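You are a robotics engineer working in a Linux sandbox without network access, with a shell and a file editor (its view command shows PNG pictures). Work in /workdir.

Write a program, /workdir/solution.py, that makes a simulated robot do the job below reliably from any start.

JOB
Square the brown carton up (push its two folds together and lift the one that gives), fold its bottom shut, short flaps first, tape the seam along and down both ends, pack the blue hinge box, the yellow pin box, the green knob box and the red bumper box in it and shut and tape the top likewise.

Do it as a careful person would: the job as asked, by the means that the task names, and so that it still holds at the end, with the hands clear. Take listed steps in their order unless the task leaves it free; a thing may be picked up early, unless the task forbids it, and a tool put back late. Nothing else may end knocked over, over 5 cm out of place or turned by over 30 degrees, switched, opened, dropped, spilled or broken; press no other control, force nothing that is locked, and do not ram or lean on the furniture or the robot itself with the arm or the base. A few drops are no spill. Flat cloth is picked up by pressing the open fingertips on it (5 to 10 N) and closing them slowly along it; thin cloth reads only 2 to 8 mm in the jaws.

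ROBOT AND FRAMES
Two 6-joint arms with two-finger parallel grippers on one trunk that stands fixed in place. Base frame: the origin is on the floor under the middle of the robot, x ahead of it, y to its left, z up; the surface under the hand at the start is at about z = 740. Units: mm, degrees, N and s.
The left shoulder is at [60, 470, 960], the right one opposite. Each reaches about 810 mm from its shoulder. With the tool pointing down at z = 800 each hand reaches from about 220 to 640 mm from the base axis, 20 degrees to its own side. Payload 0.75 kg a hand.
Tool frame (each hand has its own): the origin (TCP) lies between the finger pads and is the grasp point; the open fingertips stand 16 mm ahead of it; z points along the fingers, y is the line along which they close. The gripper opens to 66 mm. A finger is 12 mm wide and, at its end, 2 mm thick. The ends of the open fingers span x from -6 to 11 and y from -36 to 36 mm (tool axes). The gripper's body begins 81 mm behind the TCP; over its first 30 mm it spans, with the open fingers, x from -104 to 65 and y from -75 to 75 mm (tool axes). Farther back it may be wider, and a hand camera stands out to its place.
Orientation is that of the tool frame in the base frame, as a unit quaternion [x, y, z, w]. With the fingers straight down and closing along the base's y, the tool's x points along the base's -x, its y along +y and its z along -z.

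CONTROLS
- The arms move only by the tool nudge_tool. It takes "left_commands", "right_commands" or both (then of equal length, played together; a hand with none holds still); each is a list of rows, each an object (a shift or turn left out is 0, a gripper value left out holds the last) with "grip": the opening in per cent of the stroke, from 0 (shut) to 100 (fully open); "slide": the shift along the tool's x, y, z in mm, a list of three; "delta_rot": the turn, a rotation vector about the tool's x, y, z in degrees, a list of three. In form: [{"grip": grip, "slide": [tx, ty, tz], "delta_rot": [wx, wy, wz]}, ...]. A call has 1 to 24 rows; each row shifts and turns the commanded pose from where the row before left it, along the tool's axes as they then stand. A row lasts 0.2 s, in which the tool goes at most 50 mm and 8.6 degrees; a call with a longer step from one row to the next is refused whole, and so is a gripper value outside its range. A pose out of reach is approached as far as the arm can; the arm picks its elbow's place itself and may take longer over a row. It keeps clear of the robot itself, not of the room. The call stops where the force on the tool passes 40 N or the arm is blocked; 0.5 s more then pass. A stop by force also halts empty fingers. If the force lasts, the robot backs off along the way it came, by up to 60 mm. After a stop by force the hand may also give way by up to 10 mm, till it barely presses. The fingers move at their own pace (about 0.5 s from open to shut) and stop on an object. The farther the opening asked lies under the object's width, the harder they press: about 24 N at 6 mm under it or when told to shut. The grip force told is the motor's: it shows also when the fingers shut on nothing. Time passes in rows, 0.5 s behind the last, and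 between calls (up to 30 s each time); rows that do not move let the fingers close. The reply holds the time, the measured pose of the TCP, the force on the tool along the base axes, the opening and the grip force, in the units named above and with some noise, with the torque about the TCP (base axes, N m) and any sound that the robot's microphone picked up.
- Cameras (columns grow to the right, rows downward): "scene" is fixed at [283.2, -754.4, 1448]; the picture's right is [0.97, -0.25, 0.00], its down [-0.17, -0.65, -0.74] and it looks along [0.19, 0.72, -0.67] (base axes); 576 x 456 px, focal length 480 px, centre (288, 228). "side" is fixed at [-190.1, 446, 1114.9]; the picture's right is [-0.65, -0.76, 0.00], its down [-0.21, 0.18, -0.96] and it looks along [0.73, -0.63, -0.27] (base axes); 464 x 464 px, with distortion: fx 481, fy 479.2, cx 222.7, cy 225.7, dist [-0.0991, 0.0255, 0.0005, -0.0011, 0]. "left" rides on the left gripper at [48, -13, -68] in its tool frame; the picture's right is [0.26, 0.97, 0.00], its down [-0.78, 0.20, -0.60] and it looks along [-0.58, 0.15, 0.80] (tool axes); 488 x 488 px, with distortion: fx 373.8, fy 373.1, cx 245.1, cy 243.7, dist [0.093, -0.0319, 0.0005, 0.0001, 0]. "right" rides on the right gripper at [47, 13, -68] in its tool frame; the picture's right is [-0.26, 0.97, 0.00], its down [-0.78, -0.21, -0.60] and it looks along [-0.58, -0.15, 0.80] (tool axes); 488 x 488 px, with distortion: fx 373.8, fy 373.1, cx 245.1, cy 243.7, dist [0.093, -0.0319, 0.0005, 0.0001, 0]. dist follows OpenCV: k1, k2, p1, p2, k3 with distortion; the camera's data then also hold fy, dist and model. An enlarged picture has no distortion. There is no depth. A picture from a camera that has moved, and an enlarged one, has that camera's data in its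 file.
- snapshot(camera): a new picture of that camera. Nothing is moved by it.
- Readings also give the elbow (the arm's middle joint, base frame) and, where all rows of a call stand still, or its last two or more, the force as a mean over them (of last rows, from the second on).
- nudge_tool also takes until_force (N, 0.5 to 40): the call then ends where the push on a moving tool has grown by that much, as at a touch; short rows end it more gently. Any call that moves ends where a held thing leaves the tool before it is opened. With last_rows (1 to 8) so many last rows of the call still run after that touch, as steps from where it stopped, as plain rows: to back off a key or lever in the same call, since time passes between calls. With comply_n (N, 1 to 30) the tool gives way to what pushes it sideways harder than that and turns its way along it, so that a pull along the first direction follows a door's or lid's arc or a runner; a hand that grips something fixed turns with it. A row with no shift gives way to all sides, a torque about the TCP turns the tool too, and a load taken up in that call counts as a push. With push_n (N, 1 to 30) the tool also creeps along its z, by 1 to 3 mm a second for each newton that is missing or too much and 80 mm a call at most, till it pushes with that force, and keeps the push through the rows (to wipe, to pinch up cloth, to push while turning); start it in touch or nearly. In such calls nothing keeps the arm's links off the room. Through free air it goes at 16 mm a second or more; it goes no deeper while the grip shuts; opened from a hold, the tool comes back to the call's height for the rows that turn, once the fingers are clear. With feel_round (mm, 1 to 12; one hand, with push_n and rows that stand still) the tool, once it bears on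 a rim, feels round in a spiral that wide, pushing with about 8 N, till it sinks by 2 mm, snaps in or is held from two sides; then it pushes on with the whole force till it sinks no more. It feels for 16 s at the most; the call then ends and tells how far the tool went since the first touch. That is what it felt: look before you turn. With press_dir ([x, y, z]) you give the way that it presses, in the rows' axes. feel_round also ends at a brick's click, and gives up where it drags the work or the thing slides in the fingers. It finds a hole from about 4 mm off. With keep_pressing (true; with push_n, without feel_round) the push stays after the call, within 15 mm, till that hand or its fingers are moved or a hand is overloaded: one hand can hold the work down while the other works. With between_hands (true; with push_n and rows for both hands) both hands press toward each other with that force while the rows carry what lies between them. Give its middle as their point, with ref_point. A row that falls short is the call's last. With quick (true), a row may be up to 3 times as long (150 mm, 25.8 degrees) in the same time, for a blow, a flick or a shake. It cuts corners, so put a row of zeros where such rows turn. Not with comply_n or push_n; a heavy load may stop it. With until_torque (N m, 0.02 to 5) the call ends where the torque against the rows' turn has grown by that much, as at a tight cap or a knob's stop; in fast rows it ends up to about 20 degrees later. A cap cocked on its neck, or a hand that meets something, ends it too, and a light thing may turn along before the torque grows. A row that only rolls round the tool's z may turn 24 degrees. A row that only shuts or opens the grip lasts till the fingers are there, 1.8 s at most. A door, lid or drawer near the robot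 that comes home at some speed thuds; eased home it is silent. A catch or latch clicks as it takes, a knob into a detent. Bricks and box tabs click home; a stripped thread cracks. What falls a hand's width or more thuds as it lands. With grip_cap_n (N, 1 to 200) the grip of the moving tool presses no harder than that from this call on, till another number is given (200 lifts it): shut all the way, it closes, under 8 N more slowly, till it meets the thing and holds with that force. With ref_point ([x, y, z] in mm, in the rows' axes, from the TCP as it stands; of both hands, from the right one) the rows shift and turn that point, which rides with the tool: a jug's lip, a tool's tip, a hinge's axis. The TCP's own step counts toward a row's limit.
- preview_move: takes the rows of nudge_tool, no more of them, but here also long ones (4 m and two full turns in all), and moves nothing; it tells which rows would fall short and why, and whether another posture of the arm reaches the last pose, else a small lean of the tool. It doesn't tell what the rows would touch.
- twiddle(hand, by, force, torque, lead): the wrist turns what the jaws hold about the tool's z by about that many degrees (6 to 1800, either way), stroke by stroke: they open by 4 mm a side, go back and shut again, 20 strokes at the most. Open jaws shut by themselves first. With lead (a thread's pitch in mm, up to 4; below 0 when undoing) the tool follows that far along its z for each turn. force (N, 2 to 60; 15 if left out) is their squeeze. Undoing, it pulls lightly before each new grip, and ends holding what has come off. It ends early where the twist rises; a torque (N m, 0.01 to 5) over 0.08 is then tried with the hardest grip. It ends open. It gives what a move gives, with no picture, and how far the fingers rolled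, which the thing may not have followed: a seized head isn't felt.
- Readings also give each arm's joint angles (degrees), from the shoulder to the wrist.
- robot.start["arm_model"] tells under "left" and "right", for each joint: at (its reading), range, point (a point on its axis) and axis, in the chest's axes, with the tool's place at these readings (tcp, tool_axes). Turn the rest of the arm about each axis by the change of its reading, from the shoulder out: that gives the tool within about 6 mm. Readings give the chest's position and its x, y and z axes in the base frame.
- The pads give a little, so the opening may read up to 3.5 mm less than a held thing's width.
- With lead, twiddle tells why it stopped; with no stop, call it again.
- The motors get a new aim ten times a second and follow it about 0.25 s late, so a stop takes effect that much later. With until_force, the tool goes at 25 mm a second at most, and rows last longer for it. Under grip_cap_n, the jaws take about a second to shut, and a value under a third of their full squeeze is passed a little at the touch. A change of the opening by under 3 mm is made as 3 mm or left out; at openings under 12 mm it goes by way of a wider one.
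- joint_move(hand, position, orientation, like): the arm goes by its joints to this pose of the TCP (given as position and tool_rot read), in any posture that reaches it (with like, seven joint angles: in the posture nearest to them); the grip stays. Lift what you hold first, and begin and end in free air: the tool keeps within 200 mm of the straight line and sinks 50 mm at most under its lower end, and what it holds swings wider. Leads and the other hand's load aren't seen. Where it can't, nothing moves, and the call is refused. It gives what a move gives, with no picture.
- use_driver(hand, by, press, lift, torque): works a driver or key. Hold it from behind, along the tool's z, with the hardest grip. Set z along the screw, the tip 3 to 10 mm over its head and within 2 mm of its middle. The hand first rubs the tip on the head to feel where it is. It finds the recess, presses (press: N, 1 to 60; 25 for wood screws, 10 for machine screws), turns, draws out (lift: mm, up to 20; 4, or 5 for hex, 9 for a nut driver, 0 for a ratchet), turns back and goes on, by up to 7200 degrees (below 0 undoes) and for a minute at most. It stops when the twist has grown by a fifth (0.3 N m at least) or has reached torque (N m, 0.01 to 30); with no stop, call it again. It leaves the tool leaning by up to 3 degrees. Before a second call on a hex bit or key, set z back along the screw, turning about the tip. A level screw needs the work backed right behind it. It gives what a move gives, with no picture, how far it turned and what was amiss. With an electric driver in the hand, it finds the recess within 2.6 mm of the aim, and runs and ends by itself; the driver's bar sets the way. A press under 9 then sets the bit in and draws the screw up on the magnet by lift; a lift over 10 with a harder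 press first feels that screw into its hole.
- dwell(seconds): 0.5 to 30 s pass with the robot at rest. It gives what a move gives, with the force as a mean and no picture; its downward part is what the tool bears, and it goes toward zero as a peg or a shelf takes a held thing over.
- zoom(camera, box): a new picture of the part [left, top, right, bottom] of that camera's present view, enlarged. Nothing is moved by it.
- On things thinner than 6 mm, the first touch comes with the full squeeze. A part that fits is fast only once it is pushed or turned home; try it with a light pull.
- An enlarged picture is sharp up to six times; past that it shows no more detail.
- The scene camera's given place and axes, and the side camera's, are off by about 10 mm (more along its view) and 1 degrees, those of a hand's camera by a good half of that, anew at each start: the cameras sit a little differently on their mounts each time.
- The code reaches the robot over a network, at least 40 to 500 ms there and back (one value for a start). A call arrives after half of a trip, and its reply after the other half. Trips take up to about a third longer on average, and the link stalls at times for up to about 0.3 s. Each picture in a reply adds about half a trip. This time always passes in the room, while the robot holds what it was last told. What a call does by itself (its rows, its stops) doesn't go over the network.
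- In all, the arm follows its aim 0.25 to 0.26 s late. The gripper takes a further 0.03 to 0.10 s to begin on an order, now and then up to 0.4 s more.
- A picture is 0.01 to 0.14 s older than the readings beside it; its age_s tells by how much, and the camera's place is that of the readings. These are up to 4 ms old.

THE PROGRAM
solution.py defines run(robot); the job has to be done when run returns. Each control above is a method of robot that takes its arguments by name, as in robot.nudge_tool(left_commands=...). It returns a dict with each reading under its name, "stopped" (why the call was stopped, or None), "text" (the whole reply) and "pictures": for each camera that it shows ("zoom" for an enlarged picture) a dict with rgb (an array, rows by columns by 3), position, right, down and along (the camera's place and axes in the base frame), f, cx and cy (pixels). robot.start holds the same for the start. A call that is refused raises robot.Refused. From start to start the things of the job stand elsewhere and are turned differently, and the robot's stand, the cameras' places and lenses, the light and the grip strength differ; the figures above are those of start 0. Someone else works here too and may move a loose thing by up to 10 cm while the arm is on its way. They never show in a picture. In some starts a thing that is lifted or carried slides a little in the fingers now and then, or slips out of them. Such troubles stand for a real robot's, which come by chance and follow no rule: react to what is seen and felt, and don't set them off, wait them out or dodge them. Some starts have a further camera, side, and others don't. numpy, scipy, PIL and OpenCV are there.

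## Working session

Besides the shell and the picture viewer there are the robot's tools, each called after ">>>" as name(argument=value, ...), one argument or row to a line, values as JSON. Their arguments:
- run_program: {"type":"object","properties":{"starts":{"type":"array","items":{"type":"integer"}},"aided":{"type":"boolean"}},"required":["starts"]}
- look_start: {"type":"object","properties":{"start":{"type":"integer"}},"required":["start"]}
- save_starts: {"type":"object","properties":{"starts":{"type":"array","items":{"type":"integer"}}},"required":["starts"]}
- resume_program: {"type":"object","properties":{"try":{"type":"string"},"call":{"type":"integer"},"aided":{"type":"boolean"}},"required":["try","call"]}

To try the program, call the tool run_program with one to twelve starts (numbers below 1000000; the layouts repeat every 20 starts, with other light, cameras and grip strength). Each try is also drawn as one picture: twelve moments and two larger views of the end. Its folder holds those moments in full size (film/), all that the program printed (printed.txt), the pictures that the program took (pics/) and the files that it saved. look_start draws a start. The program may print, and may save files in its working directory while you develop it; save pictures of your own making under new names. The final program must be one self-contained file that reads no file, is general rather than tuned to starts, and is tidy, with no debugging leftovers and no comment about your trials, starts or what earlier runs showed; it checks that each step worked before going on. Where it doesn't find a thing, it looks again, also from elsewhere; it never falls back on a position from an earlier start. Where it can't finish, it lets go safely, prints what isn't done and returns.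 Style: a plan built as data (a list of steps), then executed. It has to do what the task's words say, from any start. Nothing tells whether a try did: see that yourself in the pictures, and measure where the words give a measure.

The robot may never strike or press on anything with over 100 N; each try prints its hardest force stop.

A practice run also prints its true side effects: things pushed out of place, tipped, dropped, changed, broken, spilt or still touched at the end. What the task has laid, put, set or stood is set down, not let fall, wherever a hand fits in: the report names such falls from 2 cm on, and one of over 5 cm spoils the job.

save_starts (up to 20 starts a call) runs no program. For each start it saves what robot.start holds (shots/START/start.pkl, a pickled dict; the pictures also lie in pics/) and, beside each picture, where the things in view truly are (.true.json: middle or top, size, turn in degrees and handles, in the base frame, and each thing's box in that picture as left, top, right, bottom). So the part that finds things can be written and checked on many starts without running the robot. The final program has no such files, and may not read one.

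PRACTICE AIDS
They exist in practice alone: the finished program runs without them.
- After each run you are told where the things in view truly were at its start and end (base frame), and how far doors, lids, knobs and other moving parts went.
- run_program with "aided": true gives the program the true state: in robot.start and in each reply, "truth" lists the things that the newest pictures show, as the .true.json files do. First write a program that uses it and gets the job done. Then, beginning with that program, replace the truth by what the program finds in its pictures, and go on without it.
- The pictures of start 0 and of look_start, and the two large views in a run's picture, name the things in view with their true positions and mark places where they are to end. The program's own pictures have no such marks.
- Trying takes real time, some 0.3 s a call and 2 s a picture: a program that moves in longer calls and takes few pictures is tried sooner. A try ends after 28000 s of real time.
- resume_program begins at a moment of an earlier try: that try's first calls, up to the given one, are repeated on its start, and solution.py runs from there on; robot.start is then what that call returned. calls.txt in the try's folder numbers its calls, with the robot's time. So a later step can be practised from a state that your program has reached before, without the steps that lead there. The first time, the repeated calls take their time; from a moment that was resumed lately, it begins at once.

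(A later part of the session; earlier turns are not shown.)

```bash
cd /workdir && ls -la . src dev
```

```text
.:
total 92
drwxr-xr-x 10 agent agent  4096 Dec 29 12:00 .
drwxr-xr-x 22 root  root   4096 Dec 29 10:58 ..
drwxr-xr-x  2 agent agent  4096 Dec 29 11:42 cal
drwxr-xr-x  2 agent agent  4096 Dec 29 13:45 dev
drwxr-xr-x  2 agent agent  4096 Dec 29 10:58 pics
drwxr-xr-x 49 agent agent  4096 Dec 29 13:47 runs
drwxr-xr-x 22 agent agent  4096 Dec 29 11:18 shots
-rw-r--r--  1 agent agent 44527 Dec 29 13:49 solution.py
drwxr-xr-x  2 agent agent  4096 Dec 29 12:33 src
drwxr-xr-x  3 agent agent  4096 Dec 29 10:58 start0
drwxr-xr-x  3 agent agent  4096 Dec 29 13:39 tmp

dev:
total 228
drwxr-xr-x  2 agent agent 4096 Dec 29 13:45 .
drwxr-xr-x 10 agent agent 4096 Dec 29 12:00 ..
-rw-r--r--  1 agent agent 1562 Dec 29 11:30 ba.py
-rw-r--r--  1 agent agent 1863 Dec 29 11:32 ba2.py
-rw-r--r--  1 agent agent 1414 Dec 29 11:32 ba3.py
-rw-r--r--  1 agent agent 1989 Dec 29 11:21 base0.py
-rw-r--r--  1 agent agent 3335 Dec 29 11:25 bot.py
-rw-r--r--  1 agent agent 1977 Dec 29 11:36 design.py
-rw-r--r--  1 agent agent 7805 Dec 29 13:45 devtools.py
-rw-r--r--  1 agent agent 1779 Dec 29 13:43 dry.py
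-rw-r--r--  1 agent agent  930 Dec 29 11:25 e1.py
-rw-r--r--  1 agent agent 2166 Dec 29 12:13 e10.py
-rw-r--r--  1 agent agent 1692 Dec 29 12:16 e11.py
-rw-r--r--  1 agent agent 1170 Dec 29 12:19 e12.py
-rw-r--r--  1 agent agent 1038 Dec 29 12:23 e13.py
-rw-r--r--  1 agent agent 1290 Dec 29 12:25 e14.py
-rw-r--r--  1 agent agent  775 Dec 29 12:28 e15.py
-rw-r--r--  1 agent agent 2326 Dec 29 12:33 e16.py
-rw-r--r--  1 agent agent 2515 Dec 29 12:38 e17.py
-rw-r--r--  1 agent agent 1468 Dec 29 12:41 e18.py
-rw-r--r--  1 agent agent 1467 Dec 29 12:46 e19.py
-rw-r--r--  1 agent agent  623 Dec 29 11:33 e2.py
-rw-r--r--  1 agent agent 1195 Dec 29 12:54 e20.py
-rw-r--r--  1 agent agent 3013 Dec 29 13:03 e21.py
-rw-r--r--  1 agent agent 2285 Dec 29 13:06 e22.py
-rw-r--r--  1 agent agent 2689 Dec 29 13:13 e23.py
-rw-r--r--  1 agent agent 3905 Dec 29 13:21 e24.py
-rw-r--r--  1 agent agent 3773 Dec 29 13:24 e25.py
-rw-r--r--  1 agent agent 4844 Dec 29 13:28 e26.py
-rw-r--r--  1 agent agent 4551 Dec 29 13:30 e27.py
-rw-r--r--  1 agent agent 4815 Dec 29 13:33 e28.py
-rw-r--r--  1 agent agent  323 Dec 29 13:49 e29.py
-rw-r--r--  1 agent agent  565 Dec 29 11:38 e3.py
-rw-r--r--  1 agent agent  855 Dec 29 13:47 e30.py
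-rw-r--r--  1 agent agent 1215 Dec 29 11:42 e4.py
-rw-r--r--  1 agent agent  437 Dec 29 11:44 e5.py
-rw-r--r--  1 agent agent  858 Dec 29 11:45 e6.py
-rw-r--r--  1 agent agent 1451 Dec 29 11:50 e7.py
-rw-r--r--  1 agent agent 2025 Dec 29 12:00 e8.py
-rw-r--r--  1 agent agent 1075 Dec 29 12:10 e9.py
-rw-r--r--  1 agent agent 3651 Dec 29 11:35 fing.py
-rw-r--r--  1 agent agent 2413 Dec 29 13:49 flaps.py
-rw-r--r--  1 agent agent 1950 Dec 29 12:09 fric.py
-rw-r--r--  1 agent agent  906 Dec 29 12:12 fric2.py
-rw-r--r--  1 agent agent 1366 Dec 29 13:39 geo.py
-rw-r--r--  1 agent agent 2540 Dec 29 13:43 gun.py
-rw-r--r--  1 agent agent 2307 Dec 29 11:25 kin.py
-rwxr-xr-x  1 agent agent   78 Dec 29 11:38 mk.sh
-rw-r--r--  1 agent agent  567 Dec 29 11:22 mont.py
-rw-r--r--  1 agent agent 1490 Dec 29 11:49 off.py
-rw-r--r--  1 agent agent 1985 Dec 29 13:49 shut.py
-rw-r--r--  1 agent agent  749 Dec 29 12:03 stiff.py
-rwxr-xr-x  1 agent agent  107 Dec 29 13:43 x.sh

src:
total 44
drwxr-xr-x  2 agent agent  4096 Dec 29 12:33 .
drwxr-xr-x 10 agent agent  4096 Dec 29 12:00 ..
-rw-r--r--  1 agent agent  3251 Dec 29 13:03 00_head.py
-rw-r--r--  1 agent agent 18859 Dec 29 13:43 10_arm.py
-rw-r--r--  1 agent agent  6983 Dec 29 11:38 20_calib.py
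-rw-r--r--  1 agent agent   368 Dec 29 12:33 30_things.py
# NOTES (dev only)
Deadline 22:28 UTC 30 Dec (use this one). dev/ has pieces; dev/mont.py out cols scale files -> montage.
```

```bash
cd /workdir && cat src/00_head.py src/10_arm.py
```

```text
"""Erect a flat carton, tape its bottom, pack four boxes and tape its top.

Lengths are in mm and angles in degrees, in the robot's base frame.
"""
import cv2
import numpy as np
from scipy.ndimage import map_coordinates
from scipy.optimize import least_squares
from scipy.spatial.distance import cdist
from scipy.spatial.transform import Rotation

HANDS = ("left", "right")
X, Y, Z = np.eye(3)


class Failed(Exception):
    """A step did not work out."""


# ---------------------------------------------------------------- geometry

def vec(*v):
    return np.array(v, float)


def norm(v):
    return float(np.linalg.norm(v))


def unit(v):
    v = np.asarray(v, float)
    return v / np.linalg.norm(v, axis=-1, keepdims=True)


def sin(a):
    return np.sin(np.radians(a))


def cos(a):
    return np.cos(np.radians(a))


def atan2(y, x):
    return np.degrees(np.arctan2(y, x))


def wrap(a, period=360.0):
    return (a + period / 2) % period - period / 2


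def rx(a):
    c, s = cos(a), sin(a)
    return np.array([[1, 0, 0], [0, c, -s], [0, s, c]])


def ry(a):
    c, s = cos(a), sin(a)
    return np.array([[c, 0, s], [0, 1, 0], [-s, 0, c]])


def rz(a):
    c, s = cos(a), sin(a)
    return np.array([[c, -s, 0], [s, c, 0], [0, 0, 1]])


def turn(rotvec):
    return cv2.Rodrigues(np.radians(np.asarray(rotvec, float)))[0]


def turn_of(matrix):
    return np.degrees(Rotation.from_matrix(matrix).as_rotvec())


def axes(z, y=None, x=None):
    """Axes with this z, and y (or x) as near as can be to the one given."""
    z = unit(z)
    x = unit(np.cross(y, z) if x is None else x - z * (z @ x))
    return np.column_stack([x, np.cross(z, x), z])


class Pose:
    """A rigid frame; `pose @ other` chains frames, `pose(points)` maps points.

    As a goal for a hand it may also carry the force (N) that the hand is to exert there.
    """
    force = np.zeros(3)

    def __init__(self, p=(0, 0, 0), R=None):
        self.p = np.array(p, float)
        self.R = np.eye(3) if R is None else np.array(R, float)

    def __matmul__(self, other):
        return Pose(self(other.p), self.R @ other.R)

    def __call__(self, points):
        return np.asarray(points, float) @ self.R.T + self.p

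    def __add__(self, shift):
        return Pose(self.p + shift, self.R)

    def __sub__(self, shift):
        return Pose(self.p - shift, self.R)

    def inv(self):
        return Pose(-self.R.T @ self.p, self.R.T)

    def pushing(self, force):
        pose = Pose(self.p, self.R)
        pose.force = np.asarray(force, float)
        return pose

    def back(self, distance):
        return self + -distance * self.R[:, 2]

    def turned(self, rotvec, about):
        R = turn(rotvec)
        return Pose(about + R @ (self.p - about), R @ self.R)

    def toward(self, other, share):
        return Pose(self.p + share * (other.p - self.p),
                    self.R @ turn(share * turn_of(self.R.T @ other.R))
                    ).pushing(self.force + share * (other.force - self.force))

    def gap(self, other):
        return norm(other.p - self.p), norm(turn_of(self.R.T @ other.R))

    @property
    def yaw(self):
        return atan2(self.R[1, 0], self.R[0, 0])


def small_pose(six):
    return Pose(six[:3], turn(six[3:6]))


# ---------------------------------------------------------------- the robot

class Arm:
    """Kinematics of one arm, with the corrections that calibration finds.

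    Joint angles are kept in the right arm's sense; the left arm mirrors them.
    """
    UPPER = vec(59.55, 0, 300)
    FORE, HAND = 300.0, 199.7
    LOW = vec(-175, -104, 2, -175, -105, -175)
    HIGH = vec(175, 70, 178, 175, 126, 175)
    STIFFNESS = vec(1350, 4500, 3800, 800, 1600, 250)   # N mm for each degree
    BODY = np.array([(0, -48, -89, 34), (0, 0, -89, 34), (0, 48, -89, 34), (46, -14, -80, 25), (46, 14, -80, 25),
                     (-74, 0, -140, 36), (0, 0, -130, 45), (0, 0, -170, 38)])   # balls: x, y, z, radius
    FRICTION = vec(0.26, 0.6, 0.43, 0.17, 0.13, 0.32)   # degrees that a joint stops short

    def __init__(self, name, start):
        self.name = name
        self.side = 1 if name == "left" else -1
        self.mirror = vec(-1, 1, 1, -1, 1, -1) if name == "left" else np.ones(6)
        self.shoulder = vec(*start["arm_model"][name]["point"][1]) + np.round(start["chest position"])
        self.zero = np.zeros(6)
        self.mount = Pose()
        self.given_camera = self.read_pose(start).inv() @ picture_pose(start["pictures"][name])

    def read_pose(self, reply):
        return Pose(reply[self.name + "_position"],
                    Rotation.from_quat(reply[self.name + "_tool_rot"]).as_matrix())

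    def read_joints(self, reply):
        coarse = np.delete(reply[self.name + "_joint angles"], 2) * self.mirror
        fine = self.joints(self.read_pose(reply), coarse)
        return coarse if fine is None or np.abs(fine - coarse).max() > 1 else fine

    def links(self, q):
        """Elbow, wrist and tool pose at these joint angles."""
        upper = rz(q[0]) @ ry(q[1])
        fore = upper @ ry(q[2])
        elbow = self.shoulder + upper @ self.UPPER
        wrist = elbow + self.FORE * fore[:, 2]
        R = fore @ rz(q[3]) @ ry(q[4]) @ rz(q[5])
        return elbow, wrist, Pose(wrist + self.HAND * R[:, 2], R)

    def tool(self, q):
        return self.links(q)[2]

    def balls(self, postures, width, held):
        """Centres (for each posture) and radii of balls that fill the arm, its hand and what it holds."""
        q = np.atleast_2d(postures)
        upper = Rotation.from_euler("ZY", q[:, :2], degrees=True)
        fore = Rotation.from_euler("ZY", np.c_[q[:, 0], q[:, 1] + q[:, 2]], degrees=True)
        R = (fore * Rotation.from_euler("ZYZ", q[:, 3:], degrees=True)).as_matrix()
        elbow = self.shoulder + upper.apply(self.UPPER)
        wrist = elbow + fore.apply(self.FORE * Z)
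        fingers = [(3, s * (width / 2 + 1 + 0.22 * d), 16 - d, 5 + 0.3 * d) for s in (1, -1) for d in (5, 22, 45, 70)]
        own = np.vstack([fingers, self.BODY, *held])
        hand = wrist[:, None] + np.einsum("nij,mj->nmi", R, own[:, :3] + self.HAND * Z)
        forearm = np.linspace(wrist, elbow, 7, axis=1)
        return np.concatenate([hand, forearm], 1), np.r_[own[:, 3], [36] * 7]

    def give(self, q, force, at=None):
        """How far the soft joints have to be aimed past q to exert a force, at the TCP or at a point."""
        elbow, wrist, tool = self.links(q)
        across = rz(q[0]) @ Y
        fore = rz(q[0]) @ ry(q[1] + q[2])
        shafts = [Z, across, across, fore[:, 2], fore @ rz(q[3]) @ Y, tool.R[:, 2]]
        levers = (tool.p if at is None else at) - np.array([self.shoulder] * 2 + [elbow] + [wrist] * 3)
        return (np.cross(shafts, levers) @ force) / self.STIFFNESS

    def sag(self, q):
        """How far the joints have to be aimed past q to carry the arm itself."""
        elbow, _, tool = self.links(q)
        return self.give(q, 12 * Z, elbow) * (0, 1, 0, 0, 0, 0) + self.give(q, 6.2 * Z, tool.back(120).p)

    def joints(self, pose, near=None):
        """Joint angles that give this tool pose, or None if it is too far."""
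        w = pose.p - self.HAND * pose.R[:, 2] - self.shoulder
        r, d, a = np.hypot(w[0], w[1]), norm(w), norm(self.UPPER)
        c = (a * a + d * d - self.FORE ** 2) / (2 * a * d)
        if abs(c) > 1:
            return None
        upper = atan2(r, w[2]) - np.degrees(np.arccos(c))
        fore = atan2(r - a * sin(upper), w[2] - a * cos(upper)) % 360
        waist, lift = atan2(w[1], w[0]), upper - atan2(self.UPPER[0], self.UPPER[2])
        M = (rz(waist) @ ry(fore)).T @ pose.R
        bend = np.degrees(np.arccos(np.clip(M[2, 2], -1, 1)))
        both = [vec(waist, lift, fore - lift, atan2(s * M[1, 2], s * M[0, 2]), s * bend,
                    atan2(s * M[2, 1], -s * M[2, 0])) for s in (1, -1)]
        if near is None:
            return both[0]
        return near + min((wrap(q - near) for q in both), key=lambda dq: np.abs(dq).sum())

    def posture(self, poses, near):
        """Joint angles for the first of these poses from which the arm can go through them all."""
        first = self.joints(poses[0])
        if first is None:
            raise Failed(f"the {self.name} hand cannot reach {poses[0].p.round()}")
        options = []
        for start in (wrap(first), wrap(first * (1, 1, 1, 1, -1, 1) + (0, 0, 0, 180, 0, 180))):
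            q, room = start, self.margin(start)
            for a, b in zip(poses, poses[1:]):
                for share in np.linspace(0, 1, 2 + int(a.gap(b)[1] / 8 + a.gap(b)[0] / 50))[1:]:
                    q = self.joints(a.toward(b, share), q)
                    room = min(room, self.margin(q))
            options.append((min(room, 8) - np.abs(start - near).sum() / 200, start))
        return max(options, key=lambda option: option[0])[1]

    def margin(self, q):
        """Degrees left to the nearest joint limit, for true joint angles."""
        if q is None:
            return -99.0
        return min((q - self.zero - self.LOW).min(), (self.HIGH - q + self.zero).min())

    @property
    def camera(self):
        """The hand camera's true pose in the tool frame."""
        return self.mount @ self.given_camera


def picture_pose(picture):
    R = np.column_stack([picture["right"], picture["down"], picture["along"]])
    return Pose(picture["position"], Rotation.from_matrix(R).as_matrix())


class View:
    """A picture together with the pose and the lens of its camera."""

    def __init__(self, picture, camera):
        self.camera = camera
        self.rgb = picture["rgb"]
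        self.given = self.pose = picture_pose(picture)
        self.focal = vec(picture["f"], picture.get("fy", picture["f"]))
        self.centre = vec(picture["cx"], picture["cy"])
        self.dist = np.array(picture.get("dist", np.zeros(5)), float)
        self.joints = self.width = None

    def pixels(self, points, pose=None):
        """Where points show; those behind or far beside the camera land far outside."""
        local = (pose or self.pose).inv()(points)
        xy = local[..., :2] / np.maximum(local[..., 2:], 1e-3)
        r2 = np.minimum((xy ** 2).sum(-1, keepdims=True), 1.5)
        xy = xy * (1 + self.dist[0] * r2 + self.dist[1] * r2 ** 2)
        return np.clip(xy * self.focal + self.centre - 0.5, -1e4, 1e4)

    def local_rays(self, pixels):
        xy = seen = (np.asarray(pixels, float) + 0.5 - self.centre) / self.focal
        for _ in range(6):
            r2 = (xy ** 2).sum(-1, keepdims=True)
            xy = seen / (1 + self.dist[0] * r2 + self.dist[1] * r2 ** 2)
        return unit(np.concatenate([xy, np.ones_like(xy[..., :1])], -1))

    def on_level(self, pixels, z):
        """The points at height z that show at these pixels."""
        rays = self.local_rays(pixels) @ self.pose.R.T
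        return self.pose.p + rays * (z - self.pose.p[2]) / np.minimum(rays[..., 2:], -1e-3)

    def inside(self, pixels, border=3):
        size = vec(*self.rgb.shape[1::-1])
        return ((pixels >= border) & (pixels <= size - 1 - border)).all(-1)


class Rig:
    """Moves the two arms in true (calibrated) coordinates and takes their pictures.

    The joints are soft, so each command is aimed off by what friction, sag and
    the wanted force will take away.
    """
    STROKE = 66.0

    def __init__(self, robot):
        self.robot = robot
        self.reply = robot.start
        self.arms = {h: Arm(h, robot.start) for h in HANDS}
        self.sent, self.aim, self.push, self.trend, self.trim, self.load = {}, {}, {}, {}, {}, {}
        self.held = {hand: [] for hand in HANDS}   # balls in the tool frame
        self.point = {hand: np.zeros(3) for hand in HANDS}   # where in the tool frame forces act
        self.blocks = {}                           # what to keep clear of: name -> (pose, half sizes)
        for hand in HANDS:
            self.load[hand] = (0.0, np.zeros(3))
            self.take_over(hand)

    def take_over(self, hand):
        """The robot has dropped its command and holds the measured pose."""
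        self.sent[hand] = self.arms[hand].read_pose(self.reply)
        self.aim[hand] = self.arms[hand].read_joints(self.reply)
        self.push[hand], self.trend[hand], self.trim[hand] = np.zeros(3), np.zeros(6), np.zeros(6)

    def joints(self, hand):
        return self.arms[hand].read_joints(self.reply) + self.arms[hand].zero

    def pose(self, hand):
        return self.arms[hand].tool(self.joints(hand))

    def aimed(self, hand):
        return self.arms[hand].tool(self.aim[hand] + self.arms[hand].zero).pushing(self.push[hand])

    def width(self, hand):
        return self.reply[hand + "_gripper_width"]

    def call(self, control, **arguments):
        self.reply = getattr(self.robot, control)(**arguments)
        return self.reply

    def wait(self, seconds=0.5):
        self.call("dwell", seconds=seconds)

    def grip(self, hand, width, **options):
        """Set the opening in mm; returns the opening that the fingers came to."""
        rows = [{"grip": float(np.clip(100 * width / self.STROKE, 0, 100))}]
        self.call("nudge_tool", **{hand + "_commands": rows}, **options)
        if self.reply["stopped"]:
            self.take_over(hand)
        return self.width(hand)

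    def command(self, hand, q, force):
        """The pose to send so that the arm comes to these true joint angles."""
        arm, (weight, middle) = self.arms[hand], self.load[hand]
        read = q - arm.zero
        self.trend[hand] = np.clip(self.trend[hand] + (read - self.aim[hand]) / 0.2, -1, 1)
        self.aim[hand], self.push[hand] = read, force
        return arm.tool(read + arm.FRICTION * self.trend[hand] + self.trim[hand] + arm.sag(q)
                        + arm.give(q, force, arm.tool(q)(self.point[hand]))
                        + arm.give(q, weight * Z, arm.tool(q)(middle)))

    def play(self, tracks, **options):
        """Run equally long lists of (true joint angles, force); True if not stopped."""
        rows = {h: [] for h in tracks}
        for points in zip(*tracks.values()):
            goals = {h: self.command(h, *point) for h, point in zip(tracks, points)}
            count = max(1, int(np.ceil(max(np.divide(self.sent[h].gap(goals[h]), (48, 8.3)).max() for h in goals))))
            for hand, goal in goals.items():
                for left in range(count, 0, -1):
                    pose = self.sent[hand].toward(goal, 1 / left)
                    step, self.sent[hand] = self.sent[hand].inv() @ pose, pose
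                    rows[hand].append({"slide": step.p.tolist(), "delta_rot": turn_of(step.R).tolist()})
        for first in range(0, len(rows[hand]), 24):
            self.call("nudge_tool", **{h + "_commands": r[first:first + 24] for h, r in rows.items()}, **options)
            if self.reply["stopped"]:
                for hand in tracks:
                    self.take_over(hand)
                return False
        return True

    def tracks(self, paths, step=35.0, swing=7.0):
        """Joint angles and forces along straight lines through equally many poses for each hand."""
        here = {h: self.aimed(h) for h in paths}
        tracks = {h: [(self.aim[h] + self.arms[h].zero, None)] for h in paths}
        for goals in zip(*paths.values()):
            gaps = np.array([(*here[h].gap(goal), norm(goal.force - here[h].force)) for h, goal in zip(paths, goals)])
            done, stride = 0.0, 1 / max(1, np.ceil((gaps / (step, swing, step)).max()))
            while done < 0.9999:
                for share in np.minimum(1, done + stride / 2 ** np.arange(6)):
                    poses = {h: here[h].toward(goal, share) for h, goal in zip(paths, goals)}
                    joints = {h: self.arms[h].joints(poses[h], tracks[h][-1][0]) for h in paths}
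                    for hand, q in joints.items():
                        if self.arms[hand].margin(q) < 1.5:
                            raise Failed(f"the {hand} hand cannot reach {poses[hand].p.round()}")
                    if all(np.abs(q - tracks[h][-1][0]).max() < 11 for h, q in joints.items()):
                        break
                for hand in paths:
                    tracks[hand].append((joints[hand], poses[hand].force))
                done = share
            here = dict(zip(paths, goals))
        return {h: track[1:] for h, track in tracks.items()}

    def move_both(self, paths, step=35.0, swing=7.0, **options):
        return self.play(self.tracks(paths, step, swing), **options)

    def move(self, hand, *poses, **options):
        return self.move_both({hand: poses}, **options)

    def swing(self, goals, step=38.0):
        """Go to these true joint angles (a set for each hand), straight in joint space."""
        starts = {h: self.aim[h] + self.arms[h].zero for h in goals}
        count = 1
        for hand, goal in goals.items():
            self.trim[hand] = np.zeros(6)
            poses = [self.arms[hand].tool(q) for q in np.linspace(starts[hand], goal, 13)]
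            gaps = np.array([a.gap(b) for a, b in zip(poses, poses[1:])])
            count = max(count, int(np.ceil(12 * (gaps / (step, step / 5)).max())))
        return self.play({h: [(q, np.zeros(3)) for q in np.linspace(starts[h], goal, count + 1)[1:]]
                          for h, goal in goals.items()})

    def clearance(self, hand, postures, but=()):
        """For each posture, how near the arm comes to a block or to the other arm."""
        other = HANDS[1 - HANDS.index(hand)]
        centres, radii = self.arms[hand].balls(postures, self.width(hand), self.held[hand])
        theirs, sizes = self.arms[other].balls(self.joints(other), self.width(other), self.held[other])
        gaps = [(cdist(centres.reshape(-1, 3), theirs[0]) - sizes).min(1).reshape(len(centres), -1)]
        for name, (pose, half) in self.blocks.items():
            if name not in but:
                beyond = np.abs(pose.inv()(centres)) - half
                gaps.append(np.linalg.norm(np.maximum(beyond, 0), axis=-1) + np.minimum(beyond.max(-1), 0))
        return (np.min(gaps, 0) - radii).min(1)

    def route(self, hand, goal, room=30.0):
        """Postures to swing through so that the arm gets to the goal clear of everything."""
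        arm, weights = self.arms[hand], vec(7, 7, 5, 2.5, 3.5, 1.5)
        ends = np.array([self.aim[hand] + arm.zero, goal])
        near = self.clearance(hand, ends) - 2

        def length(*postures):
            return np.linalg.norm(np.diff(postures, axis=0) * weights, axis=1).sum()

        def free(a, b):
            postures = np.linspace(a, b, 2 + int(length(a, b) / 15))
            away = np.linalg.norm((postures[:, None] - ends) * weights, axis=-1)
            return (self.clearance(hand, postures) >= np.minimum(room, (near + 0.12 * away).min(1))).all()

        if free(*ends):
            return [goal]
        random, reached, routes = np.random.default_rng(0), ([], []), []
        for i in range(900):
            middle = ends[0] + random.uniform() * (ends[1] - ends[0])
            via = np.clip(middle + random.normal(size=6) * (50 + i / 3) / weights,
                          arm.LOW + arm.zero + 5, arm.HIGH + arm.zero - 5)
            linked = [free(end, via) for end in ends]
            if all(linked):
                routes.append([via, goal])
            elif any(linked):
                side = linked.index(True)
                reached[side].append(via)
                for other in sorted(reached[1 - side], key=lambda q: length(q, via))[:2]:
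                    if free(via, other):
                        routes.append([other, via, goal] if side else [via, other, goal])
            if len(routes) >= 12:
                break
        if not routes:
            raise Failed(f"the {hand} arm finds no free way")
        return min(routes, key=lambda vias: length(ends[0], *vias))

    def travel(self, hand, *poses, step=38.0):
        """Go through free air to the first of these poses, in a posture that suits them all."""
        self.go(hand, self.arms[hand].posture(poses, self.joints(hand)), step)

    def go(self, hand, goal, step=38.0):
        for _ in range(3):
            if all(self.swing({hand: q}, step) for q in self.route(hand, goal)):
                if np.abs(self.joints(hand) - goal).max() > 30:
                    self.jump(hand, goal)
                return
        raise Failed(f"the {hand} arm is held up on its way")

    def jump(self, hand, q):
        """Let the robot find its own way to these true joint angles; the command is then known exactly."""
        arm = self.arms[hand]
        pose = arm.tool(q - arm.zero)
        self.call("joint_move", hand=hand, position=pose.p.tolist(),
                  orientation=Rotation.from_matrix(pose.R).as_quat().tolist(),
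                  like=np.insert((q - arm.zero) * arm.mirror, 2, 0).tolist())
        self.take_over(hand)
        if not self.reply["stopped"]:
            self.sent[hand], self.aim[hand] = pose, q - arm.zero

    def settle(self, hands, within=1.0, tries=4):
        """In free air, aim off by what the joints still fall short."""
        for _ in range(tries):
            off = [h for h in hands if max(self.pose(h).gap(self.aimed(h))) > within]
            if not off:
                return
            for hand in off:
                miss = self.aim[hand] - self.arms[hand].read_joints(self.reply)
                self.trim[hand] = self.trim[hand] + 0.8 * miss
                self.trend[hand] = np.clip(self.trend[hand] + miss / 0.4, -1, 1)
            self.move_both({h: [self.aimed(h)] for h in off})

    def look(self, hand):
        view = View(self.robot.snapshot(camera=hand)["pictures"][hand], hand)
        arm = self.arms[hand]
        view.joints, view.width = arm.read_joints(self.reply), self.width(hand)
        view.pose = self.true_camera(view, arm.zero, arm.mount)
        return view

    def true_camera(self, view, zero, mount):
        arm = self.arms[view.camera]
        return arm.tool(view.joints + zero) @ mount @ arm.tool(view.joints).inv() @ view.given
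```

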